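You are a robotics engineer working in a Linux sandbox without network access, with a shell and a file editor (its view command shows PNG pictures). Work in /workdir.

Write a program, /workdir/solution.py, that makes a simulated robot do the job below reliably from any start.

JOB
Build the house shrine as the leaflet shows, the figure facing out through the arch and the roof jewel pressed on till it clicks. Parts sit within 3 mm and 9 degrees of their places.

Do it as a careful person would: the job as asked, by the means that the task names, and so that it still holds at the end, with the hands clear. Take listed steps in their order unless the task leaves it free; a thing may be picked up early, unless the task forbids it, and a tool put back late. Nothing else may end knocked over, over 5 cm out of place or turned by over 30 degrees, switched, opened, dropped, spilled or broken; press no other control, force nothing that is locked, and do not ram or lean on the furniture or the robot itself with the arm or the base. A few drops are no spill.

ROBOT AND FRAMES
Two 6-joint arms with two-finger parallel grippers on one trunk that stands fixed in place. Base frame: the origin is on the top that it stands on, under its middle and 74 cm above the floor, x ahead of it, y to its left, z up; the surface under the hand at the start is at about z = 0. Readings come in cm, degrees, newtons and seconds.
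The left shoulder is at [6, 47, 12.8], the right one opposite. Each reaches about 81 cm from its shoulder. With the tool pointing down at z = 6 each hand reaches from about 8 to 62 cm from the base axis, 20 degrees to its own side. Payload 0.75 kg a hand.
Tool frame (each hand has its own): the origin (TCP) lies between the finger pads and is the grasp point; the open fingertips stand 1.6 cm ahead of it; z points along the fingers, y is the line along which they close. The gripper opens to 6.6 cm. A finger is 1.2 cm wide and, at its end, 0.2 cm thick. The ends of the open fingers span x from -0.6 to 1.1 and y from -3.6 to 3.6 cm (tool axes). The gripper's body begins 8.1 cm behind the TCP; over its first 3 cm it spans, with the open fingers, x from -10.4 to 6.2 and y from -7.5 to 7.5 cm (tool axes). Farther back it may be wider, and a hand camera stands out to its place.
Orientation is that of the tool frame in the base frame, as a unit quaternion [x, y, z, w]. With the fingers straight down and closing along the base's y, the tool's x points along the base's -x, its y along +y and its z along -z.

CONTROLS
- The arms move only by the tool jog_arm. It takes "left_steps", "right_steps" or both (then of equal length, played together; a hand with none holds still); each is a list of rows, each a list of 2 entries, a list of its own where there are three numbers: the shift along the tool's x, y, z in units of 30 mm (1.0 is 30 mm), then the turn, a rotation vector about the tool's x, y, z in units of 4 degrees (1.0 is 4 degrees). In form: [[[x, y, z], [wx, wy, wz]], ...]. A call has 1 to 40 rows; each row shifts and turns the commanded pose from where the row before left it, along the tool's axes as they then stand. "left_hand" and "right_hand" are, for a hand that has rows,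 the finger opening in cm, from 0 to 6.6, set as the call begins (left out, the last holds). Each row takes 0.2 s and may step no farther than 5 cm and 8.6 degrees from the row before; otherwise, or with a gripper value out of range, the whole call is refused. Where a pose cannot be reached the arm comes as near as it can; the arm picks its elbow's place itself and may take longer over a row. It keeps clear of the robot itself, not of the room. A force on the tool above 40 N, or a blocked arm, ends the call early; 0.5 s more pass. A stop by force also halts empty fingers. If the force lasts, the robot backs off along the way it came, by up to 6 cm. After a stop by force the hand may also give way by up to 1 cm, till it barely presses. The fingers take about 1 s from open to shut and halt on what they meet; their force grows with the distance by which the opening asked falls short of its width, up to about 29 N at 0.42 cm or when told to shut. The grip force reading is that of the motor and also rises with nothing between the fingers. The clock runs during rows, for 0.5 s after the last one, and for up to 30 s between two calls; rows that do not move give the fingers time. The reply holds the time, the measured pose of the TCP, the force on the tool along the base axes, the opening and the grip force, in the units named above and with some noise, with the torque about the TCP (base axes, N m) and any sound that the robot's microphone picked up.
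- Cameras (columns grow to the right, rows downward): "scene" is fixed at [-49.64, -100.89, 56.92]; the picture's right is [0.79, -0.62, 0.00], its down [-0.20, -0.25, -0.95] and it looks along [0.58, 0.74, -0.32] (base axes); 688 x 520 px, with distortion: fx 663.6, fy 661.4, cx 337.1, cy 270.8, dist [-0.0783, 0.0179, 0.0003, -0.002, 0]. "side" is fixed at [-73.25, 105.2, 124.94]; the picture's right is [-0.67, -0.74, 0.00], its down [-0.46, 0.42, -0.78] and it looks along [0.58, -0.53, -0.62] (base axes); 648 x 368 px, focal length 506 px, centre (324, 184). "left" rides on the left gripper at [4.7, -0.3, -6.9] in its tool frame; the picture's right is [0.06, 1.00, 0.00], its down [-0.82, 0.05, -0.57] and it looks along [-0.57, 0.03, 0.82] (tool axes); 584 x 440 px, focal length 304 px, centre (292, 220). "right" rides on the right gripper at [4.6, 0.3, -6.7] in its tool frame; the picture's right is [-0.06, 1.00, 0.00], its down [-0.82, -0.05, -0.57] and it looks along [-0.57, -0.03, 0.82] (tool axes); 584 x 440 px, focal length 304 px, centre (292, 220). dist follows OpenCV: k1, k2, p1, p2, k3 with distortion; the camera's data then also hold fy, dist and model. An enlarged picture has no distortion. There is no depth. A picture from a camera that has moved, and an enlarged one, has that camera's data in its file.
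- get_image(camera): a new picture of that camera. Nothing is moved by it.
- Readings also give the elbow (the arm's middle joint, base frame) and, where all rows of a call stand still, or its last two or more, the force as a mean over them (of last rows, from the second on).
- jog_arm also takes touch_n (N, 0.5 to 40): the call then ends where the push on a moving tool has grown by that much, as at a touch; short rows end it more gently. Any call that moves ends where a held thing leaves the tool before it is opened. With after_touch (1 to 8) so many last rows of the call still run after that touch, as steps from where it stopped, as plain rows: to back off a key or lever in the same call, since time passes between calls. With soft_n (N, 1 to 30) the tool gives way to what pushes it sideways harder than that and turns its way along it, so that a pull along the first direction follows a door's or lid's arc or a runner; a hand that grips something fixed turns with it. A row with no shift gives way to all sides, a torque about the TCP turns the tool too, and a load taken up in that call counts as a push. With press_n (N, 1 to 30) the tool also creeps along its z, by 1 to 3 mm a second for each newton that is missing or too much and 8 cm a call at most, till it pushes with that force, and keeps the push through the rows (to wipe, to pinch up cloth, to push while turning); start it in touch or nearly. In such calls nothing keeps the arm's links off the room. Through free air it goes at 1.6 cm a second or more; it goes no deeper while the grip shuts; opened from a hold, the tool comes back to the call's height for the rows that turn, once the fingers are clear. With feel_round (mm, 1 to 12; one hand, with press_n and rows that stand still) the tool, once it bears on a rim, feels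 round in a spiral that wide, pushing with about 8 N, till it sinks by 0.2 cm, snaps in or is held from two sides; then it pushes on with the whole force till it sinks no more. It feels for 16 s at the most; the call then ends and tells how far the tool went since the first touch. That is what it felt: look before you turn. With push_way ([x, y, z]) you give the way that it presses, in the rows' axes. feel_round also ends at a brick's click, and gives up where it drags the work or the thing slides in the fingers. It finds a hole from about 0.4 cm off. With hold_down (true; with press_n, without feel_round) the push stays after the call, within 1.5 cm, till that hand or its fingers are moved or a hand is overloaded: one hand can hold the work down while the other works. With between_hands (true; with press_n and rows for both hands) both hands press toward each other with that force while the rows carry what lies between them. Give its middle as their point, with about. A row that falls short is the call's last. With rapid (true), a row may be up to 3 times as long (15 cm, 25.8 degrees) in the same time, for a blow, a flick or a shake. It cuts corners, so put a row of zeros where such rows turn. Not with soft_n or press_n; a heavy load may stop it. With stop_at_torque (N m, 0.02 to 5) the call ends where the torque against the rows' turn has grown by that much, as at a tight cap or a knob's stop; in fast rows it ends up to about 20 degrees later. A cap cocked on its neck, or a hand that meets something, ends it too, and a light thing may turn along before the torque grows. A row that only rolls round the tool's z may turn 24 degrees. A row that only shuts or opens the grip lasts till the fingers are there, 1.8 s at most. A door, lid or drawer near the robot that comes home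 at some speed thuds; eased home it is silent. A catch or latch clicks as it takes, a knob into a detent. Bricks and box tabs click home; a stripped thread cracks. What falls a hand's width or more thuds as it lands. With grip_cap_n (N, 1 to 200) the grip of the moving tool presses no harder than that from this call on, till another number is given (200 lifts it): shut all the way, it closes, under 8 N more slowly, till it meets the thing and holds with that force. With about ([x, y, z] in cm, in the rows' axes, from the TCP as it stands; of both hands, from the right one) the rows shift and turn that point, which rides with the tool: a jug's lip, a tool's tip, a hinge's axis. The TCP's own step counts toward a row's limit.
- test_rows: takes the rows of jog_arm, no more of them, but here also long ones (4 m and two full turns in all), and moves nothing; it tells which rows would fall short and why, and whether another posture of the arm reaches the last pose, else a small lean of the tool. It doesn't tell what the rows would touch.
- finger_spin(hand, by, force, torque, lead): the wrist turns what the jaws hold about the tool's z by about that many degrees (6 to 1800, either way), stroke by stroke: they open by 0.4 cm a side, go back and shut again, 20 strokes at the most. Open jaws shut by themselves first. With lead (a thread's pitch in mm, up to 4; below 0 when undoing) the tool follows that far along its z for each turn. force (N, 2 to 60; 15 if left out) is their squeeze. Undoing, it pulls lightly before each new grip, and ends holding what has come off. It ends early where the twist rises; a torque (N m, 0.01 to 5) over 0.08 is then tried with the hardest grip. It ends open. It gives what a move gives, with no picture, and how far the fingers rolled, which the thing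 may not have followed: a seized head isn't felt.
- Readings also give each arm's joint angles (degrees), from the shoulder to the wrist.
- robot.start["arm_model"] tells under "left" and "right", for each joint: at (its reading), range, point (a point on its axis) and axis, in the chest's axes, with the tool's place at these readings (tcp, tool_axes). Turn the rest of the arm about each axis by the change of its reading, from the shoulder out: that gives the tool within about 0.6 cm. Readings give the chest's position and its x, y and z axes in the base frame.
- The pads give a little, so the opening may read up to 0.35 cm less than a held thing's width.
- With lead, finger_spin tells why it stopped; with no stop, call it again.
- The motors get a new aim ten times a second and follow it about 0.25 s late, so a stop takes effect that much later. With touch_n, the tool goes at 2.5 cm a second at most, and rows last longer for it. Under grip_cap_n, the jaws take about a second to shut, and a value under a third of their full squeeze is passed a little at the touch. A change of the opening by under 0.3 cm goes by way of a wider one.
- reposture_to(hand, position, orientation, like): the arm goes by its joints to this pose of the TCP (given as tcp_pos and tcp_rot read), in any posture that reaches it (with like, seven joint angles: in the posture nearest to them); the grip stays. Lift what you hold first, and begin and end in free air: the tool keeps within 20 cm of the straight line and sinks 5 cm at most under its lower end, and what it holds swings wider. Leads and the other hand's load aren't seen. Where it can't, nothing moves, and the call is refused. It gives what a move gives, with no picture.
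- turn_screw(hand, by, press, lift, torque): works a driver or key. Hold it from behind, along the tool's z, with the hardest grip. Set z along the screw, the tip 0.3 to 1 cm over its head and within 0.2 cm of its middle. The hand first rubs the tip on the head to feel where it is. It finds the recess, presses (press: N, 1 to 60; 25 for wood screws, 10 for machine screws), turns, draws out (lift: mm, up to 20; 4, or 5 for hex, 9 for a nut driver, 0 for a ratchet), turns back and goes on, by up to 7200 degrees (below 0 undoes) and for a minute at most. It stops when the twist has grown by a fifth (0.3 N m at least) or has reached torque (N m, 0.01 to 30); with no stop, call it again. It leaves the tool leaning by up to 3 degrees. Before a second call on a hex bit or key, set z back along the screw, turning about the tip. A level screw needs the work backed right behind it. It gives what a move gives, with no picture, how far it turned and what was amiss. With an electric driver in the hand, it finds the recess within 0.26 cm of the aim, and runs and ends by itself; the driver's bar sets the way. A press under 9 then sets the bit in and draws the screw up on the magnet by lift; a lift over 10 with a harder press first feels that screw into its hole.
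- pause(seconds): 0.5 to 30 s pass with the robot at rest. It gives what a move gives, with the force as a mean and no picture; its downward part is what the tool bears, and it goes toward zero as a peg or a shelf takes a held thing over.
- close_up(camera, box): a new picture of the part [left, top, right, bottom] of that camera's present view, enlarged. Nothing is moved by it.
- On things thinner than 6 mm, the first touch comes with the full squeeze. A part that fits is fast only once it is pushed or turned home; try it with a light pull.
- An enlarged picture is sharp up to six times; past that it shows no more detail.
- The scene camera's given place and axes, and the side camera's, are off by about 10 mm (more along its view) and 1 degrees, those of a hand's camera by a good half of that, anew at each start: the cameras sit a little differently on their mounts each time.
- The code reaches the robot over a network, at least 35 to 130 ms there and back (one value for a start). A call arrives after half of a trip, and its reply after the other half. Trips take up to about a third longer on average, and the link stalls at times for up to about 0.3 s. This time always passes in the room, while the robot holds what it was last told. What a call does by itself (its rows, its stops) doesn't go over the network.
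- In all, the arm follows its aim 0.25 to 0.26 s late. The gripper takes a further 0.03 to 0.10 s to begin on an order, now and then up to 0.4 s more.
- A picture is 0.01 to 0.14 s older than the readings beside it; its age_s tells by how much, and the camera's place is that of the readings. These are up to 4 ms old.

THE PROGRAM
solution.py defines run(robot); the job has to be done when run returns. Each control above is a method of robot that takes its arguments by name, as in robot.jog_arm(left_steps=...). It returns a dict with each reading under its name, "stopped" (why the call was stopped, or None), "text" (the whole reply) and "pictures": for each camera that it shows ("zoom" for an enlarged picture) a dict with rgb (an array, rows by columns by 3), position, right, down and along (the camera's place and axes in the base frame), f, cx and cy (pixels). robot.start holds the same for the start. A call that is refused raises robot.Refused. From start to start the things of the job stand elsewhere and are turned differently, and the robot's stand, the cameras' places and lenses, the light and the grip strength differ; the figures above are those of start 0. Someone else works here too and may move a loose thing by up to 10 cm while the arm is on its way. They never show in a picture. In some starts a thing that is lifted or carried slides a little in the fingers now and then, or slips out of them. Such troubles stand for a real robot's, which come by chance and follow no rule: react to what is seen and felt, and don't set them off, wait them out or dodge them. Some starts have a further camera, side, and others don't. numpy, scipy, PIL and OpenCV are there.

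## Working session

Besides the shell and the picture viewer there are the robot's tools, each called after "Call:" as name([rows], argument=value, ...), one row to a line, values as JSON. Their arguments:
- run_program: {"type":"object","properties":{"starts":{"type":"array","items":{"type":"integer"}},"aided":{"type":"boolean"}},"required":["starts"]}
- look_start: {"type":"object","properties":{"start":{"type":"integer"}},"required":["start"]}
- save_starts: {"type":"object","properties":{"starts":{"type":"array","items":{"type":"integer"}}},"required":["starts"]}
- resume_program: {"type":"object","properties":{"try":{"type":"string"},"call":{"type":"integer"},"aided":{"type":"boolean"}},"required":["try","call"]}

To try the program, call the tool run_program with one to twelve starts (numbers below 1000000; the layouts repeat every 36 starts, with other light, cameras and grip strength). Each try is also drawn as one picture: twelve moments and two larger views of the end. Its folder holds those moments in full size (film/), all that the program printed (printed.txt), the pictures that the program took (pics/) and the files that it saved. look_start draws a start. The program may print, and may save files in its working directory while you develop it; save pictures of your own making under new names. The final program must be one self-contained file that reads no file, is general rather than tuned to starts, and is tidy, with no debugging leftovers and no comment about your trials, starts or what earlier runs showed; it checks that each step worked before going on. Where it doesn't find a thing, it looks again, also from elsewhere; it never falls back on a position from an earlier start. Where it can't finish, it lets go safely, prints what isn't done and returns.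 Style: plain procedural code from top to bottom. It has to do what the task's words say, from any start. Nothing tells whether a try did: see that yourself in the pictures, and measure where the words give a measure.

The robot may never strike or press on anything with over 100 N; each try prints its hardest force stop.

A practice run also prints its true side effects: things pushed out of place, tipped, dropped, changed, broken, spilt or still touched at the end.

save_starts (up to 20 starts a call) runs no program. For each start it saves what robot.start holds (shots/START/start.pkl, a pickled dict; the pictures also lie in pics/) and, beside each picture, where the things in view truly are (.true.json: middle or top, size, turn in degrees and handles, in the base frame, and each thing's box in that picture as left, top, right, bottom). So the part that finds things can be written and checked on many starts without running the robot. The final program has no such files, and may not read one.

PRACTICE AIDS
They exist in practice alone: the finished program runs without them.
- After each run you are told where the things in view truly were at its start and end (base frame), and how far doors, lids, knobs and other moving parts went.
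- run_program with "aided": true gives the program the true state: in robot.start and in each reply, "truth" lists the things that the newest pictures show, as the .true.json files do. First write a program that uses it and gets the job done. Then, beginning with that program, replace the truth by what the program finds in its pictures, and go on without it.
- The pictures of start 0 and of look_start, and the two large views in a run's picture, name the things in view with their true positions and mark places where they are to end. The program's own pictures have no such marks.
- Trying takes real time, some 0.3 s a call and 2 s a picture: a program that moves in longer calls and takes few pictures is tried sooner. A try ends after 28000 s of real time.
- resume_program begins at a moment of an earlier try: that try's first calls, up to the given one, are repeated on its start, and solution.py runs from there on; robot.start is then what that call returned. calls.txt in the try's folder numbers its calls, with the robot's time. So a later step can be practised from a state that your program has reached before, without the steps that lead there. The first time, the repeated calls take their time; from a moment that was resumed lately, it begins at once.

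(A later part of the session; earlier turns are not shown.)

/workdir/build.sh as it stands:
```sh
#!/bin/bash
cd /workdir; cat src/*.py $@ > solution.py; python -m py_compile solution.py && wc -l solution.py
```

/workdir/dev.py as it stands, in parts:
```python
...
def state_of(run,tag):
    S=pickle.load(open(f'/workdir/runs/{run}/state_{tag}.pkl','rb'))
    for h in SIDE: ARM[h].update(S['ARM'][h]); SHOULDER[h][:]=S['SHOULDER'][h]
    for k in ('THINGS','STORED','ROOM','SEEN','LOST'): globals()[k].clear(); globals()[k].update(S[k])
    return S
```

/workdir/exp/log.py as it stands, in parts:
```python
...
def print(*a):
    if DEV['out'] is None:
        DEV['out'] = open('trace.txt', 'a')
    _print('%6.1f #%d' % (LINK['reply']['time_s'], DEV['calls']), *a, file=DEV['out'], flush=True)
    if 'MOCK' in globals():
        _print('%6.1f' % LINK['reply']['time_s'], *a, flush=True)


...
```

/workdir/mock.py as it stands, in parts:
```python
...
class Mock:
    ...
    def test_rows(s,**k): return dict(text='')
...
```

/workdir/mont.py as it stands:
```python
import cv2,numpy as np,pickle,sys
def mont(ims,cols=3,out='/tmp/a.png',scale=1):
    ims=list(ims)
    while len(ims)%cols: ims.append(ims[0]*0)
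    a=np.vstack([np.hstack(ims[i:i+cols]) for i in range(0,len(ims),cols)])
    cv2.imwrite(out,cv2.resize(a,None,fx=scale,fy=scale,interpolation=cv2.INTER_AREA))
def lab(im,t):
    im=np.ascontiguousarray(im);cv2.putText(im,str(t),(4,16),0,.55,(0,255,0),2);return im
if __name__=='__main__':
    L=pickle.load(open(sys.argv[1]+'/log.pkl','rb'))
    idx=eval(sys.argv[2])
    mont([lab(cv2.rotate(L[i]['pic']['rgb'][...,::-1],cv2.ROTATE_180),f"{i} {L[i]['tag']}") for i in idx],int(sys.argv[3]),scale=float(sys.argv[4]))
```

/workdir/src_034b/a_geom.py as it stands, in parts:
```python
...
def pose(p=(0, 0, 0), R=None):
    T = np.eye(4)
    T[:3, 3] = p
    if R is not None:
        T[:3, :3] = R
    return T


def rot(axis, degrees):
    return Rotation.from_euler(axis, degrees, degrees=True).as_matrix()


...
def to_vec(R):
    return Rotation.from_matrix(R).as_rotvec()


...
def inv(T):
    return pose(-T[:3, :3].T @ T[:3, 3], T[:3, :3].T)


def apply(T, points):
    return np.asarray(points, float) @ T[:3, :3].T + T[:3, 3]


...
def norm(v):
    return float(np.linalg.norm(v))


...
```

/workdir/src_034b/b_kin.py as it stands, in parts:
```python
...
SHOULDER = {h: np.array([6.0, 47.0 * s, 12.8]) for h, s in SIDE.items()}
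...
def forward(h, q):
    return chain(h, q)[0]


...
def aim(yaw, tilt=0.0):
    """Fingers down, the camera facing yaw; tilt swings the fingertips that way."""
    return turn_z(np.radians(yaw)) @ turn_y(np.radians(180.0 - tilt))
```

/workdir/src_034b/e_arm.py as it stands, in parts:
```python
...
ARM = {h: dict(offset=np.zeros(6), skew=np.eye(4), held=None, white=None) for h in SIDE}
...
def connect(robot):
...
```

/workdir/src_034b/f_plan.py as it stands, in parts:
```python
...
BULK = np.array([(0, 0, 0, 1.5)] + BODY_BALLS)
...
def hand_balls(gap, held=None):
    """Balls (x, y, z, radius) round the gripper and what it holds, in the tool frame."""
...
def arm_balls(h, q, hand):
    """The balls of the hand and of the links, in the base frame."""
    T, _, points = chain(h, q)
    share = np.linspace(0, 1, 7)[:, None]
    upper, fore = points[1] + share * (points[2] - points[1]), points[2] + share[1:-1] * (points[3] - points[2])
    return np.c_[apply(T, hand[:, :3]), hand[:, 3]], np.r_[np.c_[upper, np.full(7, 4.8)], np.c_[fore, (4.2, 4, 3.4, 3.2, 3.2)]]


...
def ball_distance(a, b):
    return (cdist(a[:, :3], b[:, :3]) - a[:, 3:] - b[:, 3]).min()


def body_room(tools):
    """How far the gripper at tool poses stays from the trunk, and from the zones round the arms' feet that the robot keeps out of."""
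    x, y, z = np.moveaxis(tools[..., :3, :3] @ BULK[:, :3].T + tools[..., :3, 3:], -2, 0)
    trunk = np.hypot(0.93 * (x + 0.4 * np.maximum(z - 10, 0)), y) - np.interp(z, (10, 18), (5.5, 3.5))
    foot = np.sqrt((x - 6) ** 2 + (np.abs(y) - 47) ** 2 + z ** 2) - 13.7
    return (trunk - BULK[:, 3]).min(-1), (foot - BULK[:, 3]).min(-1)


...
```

View /tmp/a.png

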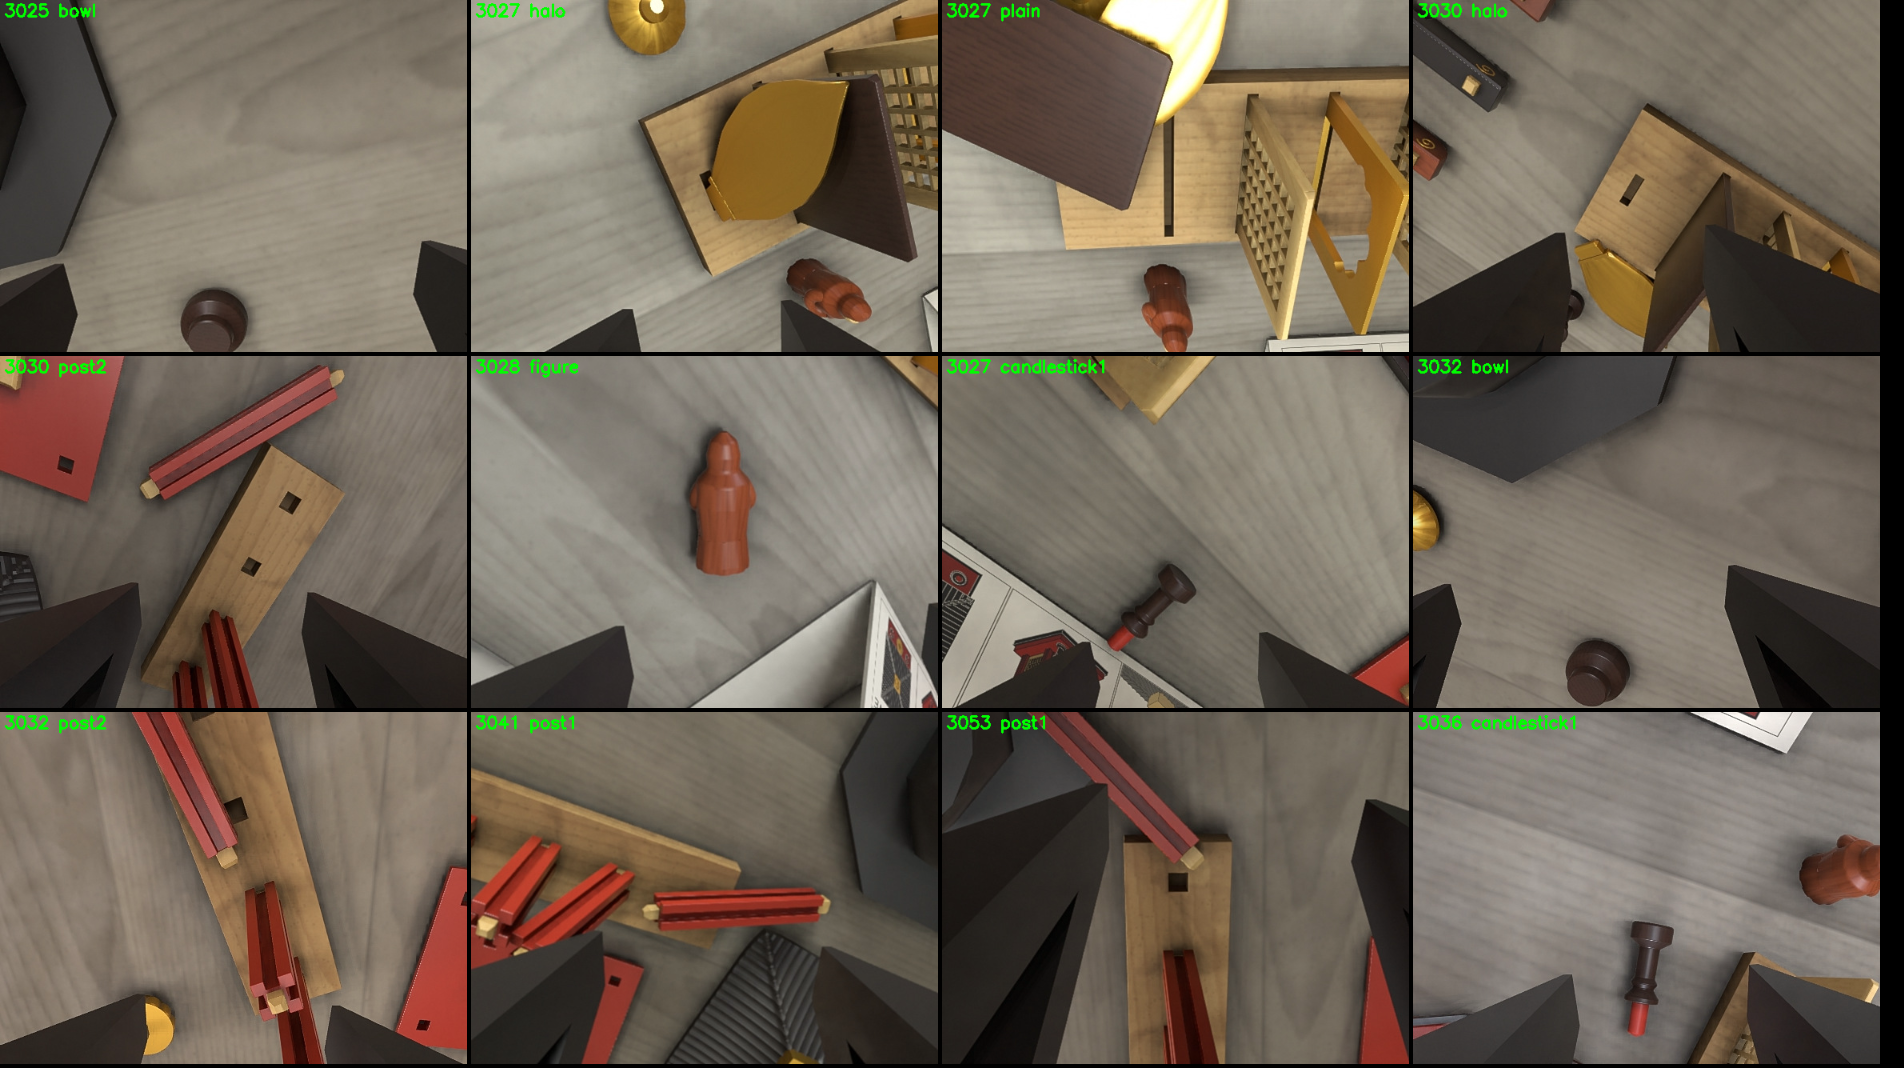

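```bash
cd /workdir && sed -n '/594.8 #340/,/617.8/p' runs/035_start3028/trace.txt | cut -c1-170 | head -14; echo; sed -n '/772.0 #468/,/792.0/p' runs/035_start3030/trace.txt | cut -c1-170 | head -14; echo; sed -n '/536.6 #323 =====/,/631.5/p' runs/035_start3032/trace.txt | cut -c1-330 | grep -v "examined\|peak\|settled\|tumbled" | head -32; echo; sed -n '/336.1 #192/,/639.3/p' runs/035_start3041/trace.txt | grep -v "^  File\|^    \S\|^  *[~^]\|^$"| cut -c1-150 | head -60
```

```text
 594.8 #340   sight 32 figure right True share 0.70 suits 0.49 [ 0.01  0.06  0.02 -0.    0.01 -0.33]
 596.1 #341   poise 1 [-0.16 -0.09  2.85 -4.09  7.17  1.19] q [ 14.  33.  95.  72.  53. -73.]
 597.7 #342     sink 1.70: 1.94 [-0.22  0.1  -2.36  4.55  0.96] fz 1.1
 599.3 #343     sink 0.60: 0.80 [ 0.02 -0.02 -0.92  2.29 -0.08] fz 9.5
 600.9 #344     sink 0.20: 0.72 [ 0.   -0.03  0.09  0.45 -0.33] fz 12.8
 602.5 #345     sink -0.03: 0.61 [-0.07 -0.02  1.19 -1.67 -0.45] fz 18.5
 604.0 #346     sink 0.01: 0.54 [-0.1  -0.06  2.32 -3.1  -0.69] fz 20.1
 617.8 #356   tumbled 33 figure 7 3 [([55.2, -15.7, 1.5], 87), ([50.2, -21.1, 1.8], 93), ([50.5, -19.7, 3.5], 117)]

 772.0 #468   sight 48 candlestick 1 right True share 0.95 suits 0.55 [ 0.05  0.03  0.09 -0.01 -0.03 -0.03]
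 773.2 #469   poise 1 [ 0.   -0.05  2.77 -5.4  -1.83  0.05] q [  47.   29.  107.   34.   95. -117.]
 774.8 #470     sink 1.70: 1.77 [-0.12  0.08 -3.18 -0.77  0.44] fz 1.0
 776.4 #471     sink 0.60: 0.52 [ 0.03  0.03 -0.97 -0.54 -0.27] fz 3.4
 777.9 #472     sink -0.08: 0.47 [-0.02  0.04 -0.55  0.24 -0.1 ] fz 17.0
 792.0 #482   tumbled 49 candlestick 1 7 3 [([14.3, -18.6, 2.9], 120), ([8.9, -17.8, -0.3], 60), ([10.7, -18.6, 0.8], 60)]

 536.6 #323 ===== bowl
 552.0 #329   sight 32 bowl right True share 0.93 suits 0.47 [ 0.08 -0.01  0.05 -0.03  0.   -0.  ]
 553.3 #330   poise 1 [-0.1  -0.05  2.77 -4.9  -2.51  0.13] q [ 40. -22. 146.   0.  61.  85.]
 554.9 #331     sink 1.70: 1.83 [-0.03 -0.1  -3.52 -1.99  0.04] fz 0.9
 554.9 #332    ?? short ["right hand out of reach, approached as far as the arm can: row 1 (row 1: the arm would meet the robot's body; short by 0.5 cm and 1.0 degrees)"] [array([ 41., -27., 106.,   0., 101.,   6.]), array([ 41., -22., 148.,  -0.,  57.,  86.])]
 555.6 #332     sink 0.60: 1.82 [-0.03 -0.11 -3.52 -1.99  0.04] fz 0.8
 555.6 #333    ?? short ["right hand out of reach, approached as far as the arm can: row 1 (row 1: the arm would meet the robot's body; short by 0.4 cm and 1.0 degrees)"] [array([ 41., -27., 106.,   0., 101.,   6.]), array([ 41., -22., 148.,  -0.,  57.,  86.])]
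 556.4 #333     sink 1.22: 1.82 [-0.03 -0.12 -3.52 -1.99  0.04] fz 0.2
 556.4 #334    ?? short ["right hand out of reach, approached as far as the arm can: row 1 (row 1: the arm would meet the robot's body; short by 0.3 cm and 1.0 degrees)"] [array([ 41., -27., 106.,   0., 101.,   6.]), array([ 41., -22., 148.,  -0.,  57.,  86.])]
 557.2 #334     sink 1.07: 1.81 [-0.02 -0.14 -3.52 -1.99  0.04] fz 0.4
 583.7 #351   sight 34 bowl right True share 0.99 suits 0.81 [ 0.   -0.02  0.06 -0.01 -0.02  0.  ]
 585.0 #352   poise 1 [ 0.12 -0.11  2.63 -4.74 -2.99  0.03] q [ 42. -22. 147.  -0.  61. -78.]
 585.0 #353    ?? short ["right hand out of reach, approached as far as the arm can: row 3 (row 3: the arm would meet the robot's body; short by 0.4 cm and 1.0 degrees)"] [array([ 41., -27., 106.,   0., 101.,   6.]), array([ 42., -22., 147.,  -0.,  61., -78.])]
 586.2 #353     sink 1.70: 2.24 [ 0.04  0.06 -3.82 -2.4   0.19] fz 1.2
 586.2 #354    ?? short ["right hand out of reach, approached as far as the arm can: row 1 (row 1: the arm would meet the robot's body; short by 0.9 cm and 2.0 degrees)"] [array([ 41., -27., 106.,   0., 101.,   6.]), array([ 42., -22., 147.,  -0.,  59., -78.])]
 587.0 #354     sink 0.60: 2.23 [ 0.05  0.05 -3.82 -2.4   0.03] fz 1.5
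 588.5 #355     sink 1.63: 2.21 [ 0.06  0.03 -3.82 -2.4   0.03] fz 1.3
 590.1 #356     sink 1.46: 2.10 [ 0.06  0.03 -3.68 -2.22  0.19] fz 1.0
 591.6 #357     sink 1.50: 2.14 [ 0.16 -0.13 -4.22 -2.52  0.19] fz 1.1
 593.2 #358     sink 1.39: 2.15 [ 0.12  0.03 -3.89 -2.49  0.19] fz 0.5
 623.6 #378   sight 36 bowl right True share 0.92 suits 0.60 [ 0.02 -0.01  0.06 -0.02 -0.02 -0.  ]
 624.9 #379   poise 1 [ 0.03  0.02  2.82 -4.8  -2.78  0.16] q [ 41. -21. 146.  -0.  61.  26.]
 626.5 #380     sink 1.70: 1.70 [ 0.08 -0.02 -3.07 -2.12  0.05] fz 1.0
 628.0 #381     sink 0.60: 0.67 [ 0.    0.09 -0.98 -0.9   0.17] fz 1.6
 629.6 #382     sink 0.07: 0.03 [ 0.02 -0.06 -0.16 -0.11  0.18] fz 0.9
 631.5 #383   grasped bowl right gap 3.9 22.4 tilt 0

 336.1 #192   examined post 1 [19.93 32.13  2.19] 12.3 2 share 0.91 suits 0.36
 336.1 #192   settled post 1 [19.93 32.13  2.19] 32 post 1
 347.4 #198   examined base [28.26 -4.48  0.04] 7.9 2 share 0.93 suits 0.52
 362.9 #204   sight 19 post 1 left True share 0.90 suits 0.81 [ 0.24 -0.07  0.   -0.02  0.05 -0.57]
 366.9 #207   poise 3 [ 0.34 -0.21  3.31  3.45 -3.23  0.01] q [ 84.   3. 115. -39. 100.  92.]
 368.5 #208     sink 1.70: 2.00 [ 0.05  0.01  1.48 -1.26  0.49] fz 1.5
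 370.1 #209     sink 0.60: 0.30 [ 0.03  0.09  0.08  0.2  -0.17] fz 2.1
 371.8 #210     sink -0.10: -0.08 [-0.04  0.01 -0.63  0.39 -0.23] fz 1.7
 391.0 #222   tumbled 20 post 1 7 3 [([17.5, 41.4, 0.5], 73), ([22.0, 28.8, 4.6], 107), ([23.2, 23.8, 6.0], 107)]
 403.4 #228   examined post 1 [17.52 40.93  0.61] -164.4 2 share 0.95 suits 0.60
 403.4 #228   settled post 1 [17.52 40.93  0.61] 73 post 1
 403.4 #228 no grip on the post 1 is within reach
 414.7 #234   examined base [28.3  -4.48 -0.02] 7.8 2 share 0.93 suits 0.50
 414.7 #234 no grip on the post 1 is within reach
 424.3 #240   examined base [28.3  -4.49 -0.03] 7.9 2 share 0.99 suits 0.54
 424.3 #240 no grip on the post 1 is within reach
 424.3 #240 Traceback (most recent call last):
<run_path>.Trouble: the post 1 is not in its seat
 424.3 #240 ===== post 2
 442.5 #247   sight 24 post 2 left True share 0.47 suits 0.40 [-0.13 -0.2   0.02  0.02 -0.07 -0.47]
 444.0 #248   poise 1 [ 0.11 -0.01  2.8   1.75  1.18  0.24] q [ 47. -23. 125.   7.  70. -38.]
 445.6 #249     sink 1.70: 1.70 [-0.1  -0.03  1.33  0.9  -0.21] fz 1.3
 447.2 #250     sink 0.60: 0.66 [ 0.1  -0.01  0.55  0.23  0.03] fz 2.1
 448.9 #251     sink 0.06: 0.02 [0.05 0.01 0.05 0.1  0.09] fz 1.6
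 466.5 #263 holder peak 0.54 [22.  23.5]
 475.5 #269   examined holder [21.78 24.4  -0.02] -83.0 2 share 0.58 suits 0.41
 490.0 #274   sight 26 post 2 left False share 0.39 suits 0.31 [ 0.17  0.02 -0.    0.01  0.04  0.26]
 499.3 #280 holder peak 0.35 [22.5 14. ]
 508.7 #286   examined holder [23.   14.19  0.03] 96.7 2 share 0.34 suits 0.16
 517.9 #292   examined holder [23.07 14.29  0.03] 97.0 2 share 0.43 suits 0.27
 522.3 #295 holder peak 0.44 [22. 24.]
 531.4 #301   examined holder [21.96 24.32  0.02] -82.6 2 share 0.56 suits 0.31
 542.4 #307   examined holder [21.94 24.37 -0.03] -83.1 2 share 0.64 suits 0.37
 550.9 #311   sight 29 post 2 left False share 0.41 suits 0.37 [0.03 0.01 0.01 0.07 0.12 0.39]
 558.5 #317 holder peak 0.47 [22.5 19. ]
 568.2 #323   examined holder [22.54 19.33  0.01] 97.1 2 share 0.45 suits 0.24
 578.3 #329   examined holder [22.65 19.33  0.03] 96.6 2 share 0.54 suits 0.20
 578.3 #329 holder peak 0.46 [22. 24.]
 587.8 #335   examined holder [21.95 24.18  0.01] -82.8 2 share 0.58 suits 0.38
 594.0 #339   sight 32 post 2 left False share 0.35 suits 0.36 [ 0.25  0.18  0.01  0.   -0.05 -0.24]
 602.7 #345 holder peak 0.37 [22.5 19.5]
 612.6 #351   examined holder [22.6 19.3 -0. ] 96.8 2 share 0.54 suits 0.28
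 620.9 #357   examined holder [22.57 19.44 -0.02] 97.1 2 share 0.56 suits 0.35
 630.3 #361   sight 34 post 2 left True share 0.49 suits 0.35 [-0.25 -0.3   0.01  0.06  0.01  0.04]
 632.0 #362   poise 1 [ 0.08 -0.1   3.05  1.28  0.37  0.06] q [ 65.  12.  88.  -6.  99. -18.]
 633.6 #363     sink 1.70: 1.85 [ 0.07 -0.06  0.7   0.33 -0.04] fz 0.1
 635.2 #364     sink 0.60: 0.45 [-0.05  0.05  0.14  0.19  0.44] fz 0.8
 636.9 #365     sink -0.10: -0.07 [-0.02  0.01 -0.2  -0.1   0.27] fz 1.3
 639.3 #366   grasped post 2 left gap 1.75 27.1 tilt 18
```

```bash
cd /workdir && sed -n '/1016.2 #574/,/1303.0/p' runs/035_start3041/trace.txt | grep -v "^  File\|^    \S\|^  *[~^]\|^$"| cut -c1-150 | head -24; echo;  sed -n '/875.5 #513/,/1234.2/p' runs/035_start3032/trace.txt | grep -v "^  File\|^    \S\|^  *[~^]\|^$"| cut -c1-170 | head -16; echo;  sed -n '/758.1 #452/,/821.9/p' runs/035_start3032/trace.txt | grep -v "^  File\|^    \S\|^  *[~^]\|^$"| cut -c1-170 | head -16
```

```text
1016.2 #574   grasped candlestick 1 right gap 0.89 26.9 tilt 33
1030.4 #579   poise 1 [0.11 0.06 2.39 1.41 2.42 0.48] q [   3.   43.   72.   52.  101. -124.]
1032.0 #580     sink 1.00: 1.12 [0.05 0.14 1.01 0.96 0.43] fz 0.9
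1033.7 #581     sink 0.72: 0.80 [-0.04  0.04  0.54  1.07  0.11] fz -0.5
1035.3 #582     sink 0.40: 0.57 [ 0.04 -0.02  0.14  0.73  0.14] fz 2.0
1037.0 #583     sink 0.17: -0.03 [-0.14  0.02 -0.06  0.73 -0.09] fz 0.0
1038.6 #584     sink -0.40: -0.20 [-0.01 -0.01  0.24  0.1  -0.41] fz 6.9
1040.3 #585     sink -0.40: -0.24 [ 0.02 -0.03  0.13  0.06 -0.52] fz 6.8
1045.5 #588   settled candlestick 1 [ 48.02 -29.03   0.  ] 0 candlestick 1
1054.6 #594 candlestick 1 peak 0.50 [ 47.5 -27.5]
1063.1 #600   examined candlestick 1 [ 47.14 -27.8   -0.02] -0.0 2 share 0.23 suits 0.11
1063.1 #600 candlestick 1 peak 0.34 [ 43.  -47.5]
1072.3 #606   examined candlestick 1 [ 42.6  -48.35   0.03] 0.0 2 share 0.15 suits 0.07
1072.3 #606 candlestick 1 peak 0.34 [ 39.5 -35. ]
1081.7 #612   examined candlestick 1 [ 38.22 -34.63   0.02] 0.0 2 share 0.27 suits 0.02
1125.5 #637 candlestick 1 peak 0.37 [ 37.5 -54.5]
1135.2 #643   examined candlestick 1 [ 37.01 -55.17  -0.02] -0.0 2 share 0.15 suits 0.01
1174.4 #667 candlestick 1 peak 0.43 [ 24.5 -49. ]
1184.8 #673   examined candlestick 1 [ 24.68 -49.68  -0.01] 0.0 2 share 0.17 suits 0.06
1201.6 #682 candlestick 1 peak 0.42 [ 16.  -50.5]
1213.2 #688   examined candlestick 1 [ 15.63 -50.73   0.  ] -0.0 2 share 0.11 suits 0.05
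1219.8 #691 candlestick 1 peak 0.46 [ 47.5 -27.5]
1230.2 #697   examined candlestick 1 [ 47.38 -27.93  -0.03] -0.0 2 share 0.25 suits 0.12
1230.2 #697 candlestick 1 peak 0.36 [ 15. -42.]

 875.5 #513 DROPPED candlestick 2 [ 23.78 -14.29   3.67]
 875.5 #513 dropped for practice
 892.3 #524   tumbled 52 candlestick 2 7 3 [([29.8, -21.2, 0.6], 43), ([31.7, -18.8, 3.7], 136), ([28.8, -22.2, -0.9], 44)]
 903.6 #530   examined candlestick 2 [ 30.51 -22.31   0.31] -166.2 2 share 0.23 suits 0.08
 915.1 #539   tumbled 54 candlestick 2 14 6 [([13.6, -25.3, 0.1], 7), ([13.4, -25.1, 0.6], 31), ([11.7, -22.2, 0.4], 33)]
 925.7 #545   examined candlestick 2 [ 13.48 -25.46   0.49] 30.3 2 share 0.32 suits 0.13
 933.5 #551   examined candlestick 2 [ 13.33 -25.43  -0.17] 30.8 2 share 0.20 suits 0.11
 943.8 #557   examined candlestick 2 [ 13.14 -24.41  -0.47] 118.0 2 share 0.19 suits 0.07
 974.4 #578   tumbled 57 candlestick 2 30 13 [([13.8, -25.3, 0.4], 28), ([11.7, -21.8, 0.7], 73), ([15.0, -27.0, 2.6], 107)]
 986.5 #584   examined candlestick 2 [ 13.41 -24.62   2.21] 135.6 2 share 0.18 suits 0.17
 996.0 #590   examined candlestick 2 [ 11.8  -22.22   0.75] -9.1 2 share 0.26 suits 0.12
1007.6 #599 candlestick 2 peak 0.38 [ 13.5 -25.5]
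1015.3 #605   examined candlestick 2 [ 13.28 -25.25   0.01] 0.0 2 share 0.22 suits 0.04
1015.3 #605 candlestick 2 peak 0.23 [ 12.5 -21.5]
1023.6 #611   examined candlestick 2 [ 12.21 -21.94   0.02] 0.0 2 share 0.18 suits 0.04
1023.6 #611 candlestick 2 peak 0.18 [ 14.  -23.5]

 758.1 #452   examined candlestick 1 [ 38.48 -13.71   1.32] 63.1 2 share 0.96 suits 0.57
 758.1 #452   settled candlestick 1 [ 38.48 -13.71   1.32] 94 candlestick 1
 769.6 #458   examined base [22.69 -2.93 -0.01] -79.1 2 share 0.94 suits 0.78
 785.7 #464   sight 46 candlestick 1 left True share 0.96 suits 0.51 [-0.16  0.09 -0.03 -0.01 -0.    0.24]
 787.0 #465   poise 1 [-0.1  -0.12  2.51 -4.16  3.14 -0.72] q [ 50.  47.  64.  52.  55. 151.]
 788.6 #466     sink 1.70: 1.96 [ 0.19  0.   -2.56  1.6  -0.66] fz 1.5
 790.1 #467     sink 0.60: 0.53 [-0.11  0.13 -1.45  0.89 -0.03] fz 8.1
 791.7 #468     sink -0.07: 0.53 [ 0.    0.26 -0.52 -0.37  0.52] fz 12.1
 793.2 #469     sink -0.22: 0.50 [ 0.01  0.27  0.63 -1.07  0.62] fz 16.1
 809.1 #479   tumbled 47 candlestick 1 7 3 [([38.8, -13.8, 1.0], 92), ([35.4, -8.3, 0.7], 88), ([34.3, -9.8, 4.7], 38)]
 821.9 #485   examined candlestick 1 [ 38.47 -13.74   1.36] 106.0 2 share 0.91 suits 0.49
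```

```bash
cd /workdir && cat > t.py <<'EOF'
from dev import *
state_of('035_start3032','post1')
print(ARM['right']['offset'],SHOULDER['right'])
for q in ([41., -22., 148.,  -0.,  57.,  86.],[ 42., -22., 147.,  -0.,  61., -78.],[ 41., -21.5, 149.,  -0.,  57.,  26.]):
  for off in (0,1):
    T=forward('right',np.array(q)-off*ARM['right']['offset']);B=apply(T,BULK[:,:3])
    d=np.hypot(B[:,0]-6,B[:,1]+47)-BULK[:,3]
    i=np.argsort(d)[:3]
    f,l=arm_balls('right',np.array(q)-off*ARM['right']['offset'],hand_balls(6.))
    print(T[:3,3],body_room(T),[(round(d[k],1),round(B[k,2],1),round(norm(B[k]-(6,-47,12.8))-BULK[k,3],1)) for k in i],round(ball_distance(f,l[:7]),1))
EOF
python t.py; grep -h "short" runs/0{29,34,35}*/trace.txt | grep -o "the arm would [a-z' ]*\|(row [0-9]*: [a-z' ]*" | sed 's/(row [0-9]*: //' | sort | uniq -c
```

```text
[ 0.76  0.36 -0.81 -0.4  -0.21  3.09] [  6.   -47.    12.74]
[ 19.21 -35.51   5.2 ] (np.float64(29.054979098086065), np.float64(3.061333092380302)) [(np.float64(10.2), np.float64(15.5), np.float64(10.4)), (np.float64(12.9), np.float64(15.3), np.float64(13.1)), (np.float64(14.4), np.float64(18.7), np.float64(15.3))] 5.7
[ 18.86 -35.96   4.98] (np.float64(29.33026766989489), np.float64(2.4659833057363194)) [(np.float64(9.8), np.float64(15.3), np.float64(10.0)), (np.float64(12.5), np.float64(15.1), np.float64(12.7)), (np.float64(14.0), np.float64(18.5), np.float64(14.9))] 5.2
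[ 18.46 -35.78   5.71] (np.float64(26.191962336138864), np.float64(2.511541008019819)) [(np.float64(10.1), np.float64(16.2), np.float64(10.6)), (np.float64(12.8), np.float64(15.9), np.float64(13.1)), (np.float64(14.4), np.float64(19.1), np.float64(15.4))] 5.8
[ 18.11 -36.22   5.5 ] (np.float64(26.403592959975143), np.float64(1.9221261375060834)) [(np.float64(9.6), np.float64(16.1), np.float64(10.1)), (np.float64(12.3), np.float64(15.8), np.float64(12.6)), (np.float64(14.0), np.float64(18.9), np.float64(15.0))] 5.3
[ 18.66 -35.99   4.65] (np.float64(28.458869207521246), np.float64(2.2094548656217228)) [(np.float64(11.4), np.float64(12.8), np.float64(11.4)), (np.float64(12.0), np.float64(15.4), np.float64(12.3)), (np.float64(13.6), np.float64(14.8), np.float64(13.8))] 6.6
[ 18.3  -36.44   4.45] (np.float64(28.58583675343834), np.float64(1.6134552554218082)) [(np.float64(10.8), np.float64(12.6), np.float64(10.8)), (np.float64(11.5), np.float64(15.2), np.float64(11.7)), (np.float64(13.5), np.float64(14.6), np.float64(13.6))] 6.0
      1 the arm can't take that pose from this posture
     14 the arm would meet the other arm
      5 the arm would meet the robot's body
```

```bash
cd /workdir && cat > exp/probe.py <<'EOF'


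def run(robot):
    import pickle
    connect(robot)
    out, h = [], 'right'
    for az, z, roll, tilt in product((20, 70), (2, 6, 10, 15, 21), (0, 45, 90, 135, 168), (0, 24, -18)):
        d = rot('z', az)[:, 0]
        poses = [ARM[h]['tool']] + [pose(SHOULDER[h] * (1, 1, 0) + d * r + (0, 0, z), aim(az + roll, tilt)) for r in np.arange(29, 9.4, -0.5)]
        steps = [inv(a) @ b for a, b in zip(poses, poses[1:])]
        rows = [[(s[:3, 3] / 3).tolist(), (np.degrees(to_vec(s[:3, :3])) / 4).tolist()] for s in steps]
        try:
            text = robot.test_rows(right_steps=rows)['text']
        except robot.Refused as e:
            text = 'REFUSED ' + str(e)
        out.append((az, z, roll, tilt, poses[1:], text))
    pickle.dump(out, open('probe.pkl', 'wb'))
EOF
./build.sh exp/probe.py
```

```text
2256 solution.py
```

Call:
run_program(starts=[0])

```text
start 0: the program ran to its end; ended at 21 s after 150 calls; force stops 0; side effects: none; picture: runs/036_start0/film.png
truly, at the start (base frame, cm): shrine base middle [17.3, 3.4, 1.7], turned -88.0 degrees; lotus seat middle [37.3, 0.4, 1.3], turned -165.0 degrees; robed figure middle [47.5, -1.9, 3.7], turned -47.0 degrees; leaf halo middle [32.0, -29.4, 6.6], turned -7.0 degrees; lattice panel middle [34.1, -11.7, 6.5], turned -7.0 degrees; arch panel middle [33.6, -16.1, 6.5], turned -7.0 degrees; lattice panel middle [33.1, -20.5, 6.5], turned -7.0 degrees; plain panel middle [32.6, -24.8, 6.5], turned -7.0 degrees; grooved post middle [17.2, 33.8, 8.0], turned -68.0 degrees; grooved post middle [19.0, 29.1, 8.0], turned -68.0 degrees; grooved post middle [20.9, 24.5, 8.0], turned -68.0 degrees; grooved post middle [22.8, 19.8, 8.0], turned -68.0 degrees; ceiling board middle [42.1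, 22.8, 1.2], turned -107.0 degrees; shrine roof middle [42.6, 44.2, 3.0], turned -51.0 degrees; candlestick middle [31.4, 1.8, 3.2], turned -53.0 degrees; candlestick middle [60.2, -25.0, 3.2], turned 144.0 degrees
truly, at the end (base frame, cm): shrine base middle [17.3, 3.4, 1.7], turned -88.0 degrees; lotus seat middle [37.3, 0.4, 1.3], turned -165.0 degrees; robed figure middle [47.5, -1.9, 3.7], turned -47.0 degrees; leaf halo middle [32.0, -29.4, 6.6], turned -7.0 degrees; lattice panel middle [34.1, -11.7, 6.5], turned -7.0 degrees; arch panel middle [33.6, -16.1, 6.5], turned -7.0 degrees; lattice panel middle [33.1, -20.5, 6.5], turned -7.0 degrees; plain panel middle [32.6, -24.8, 6.5], turned -7.0 degrees; grooved post middle [17.2, 33.8, 8.0], turned -68.0 degrees; grooved post middle [19.0, 29.1, 8.0], turned -68.0 degrees; grooved post middle [20.9, 24.5, 8.0], turned -68.0 degrees; grooved post middle [22.8, 19.8, 8.0], turned -68.0 degrees; ceiling board middle [42.1, 22.8, 1.2], turned -107.0 degrees; shrine roof middle [42.6, 44.2, 3.0], turned -51.0 degrees; candlestick middle [31.4, 1.8, 3.2], turned -53.0 degrees; candlestick middle [60.2, -25.0, 3.2], turned 144.0 degrees
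```

```bash
cd /workdir; ls; wc -l src/*
```

```text
__pycache__
build.sh
dev.py
exp
layouts
layouts.py
mock.py
mont.py
pics
plan.py
runs
shots
show.py
solution.py
src
src_019
src_024
src_025
src_029
src_034
src_034b
src_old
start0
state_1057_578.pkl
t.py
t2.py
tools_truth.py
tr.sh
verify.py
   132 src/a_geom.py
    63 src/b_kin.py
   300 src/c_vision.py
    90 src/d_models.py
   172 src/e_arm.py
   215 src/f_plan.py
   318 src/g_find.py
    98 src/h_learn.py
   203 src/i_grip.py
   301 src/j_handle.py
   309 src/k_build.py
    38 src/l_main.py
  2239 total
```

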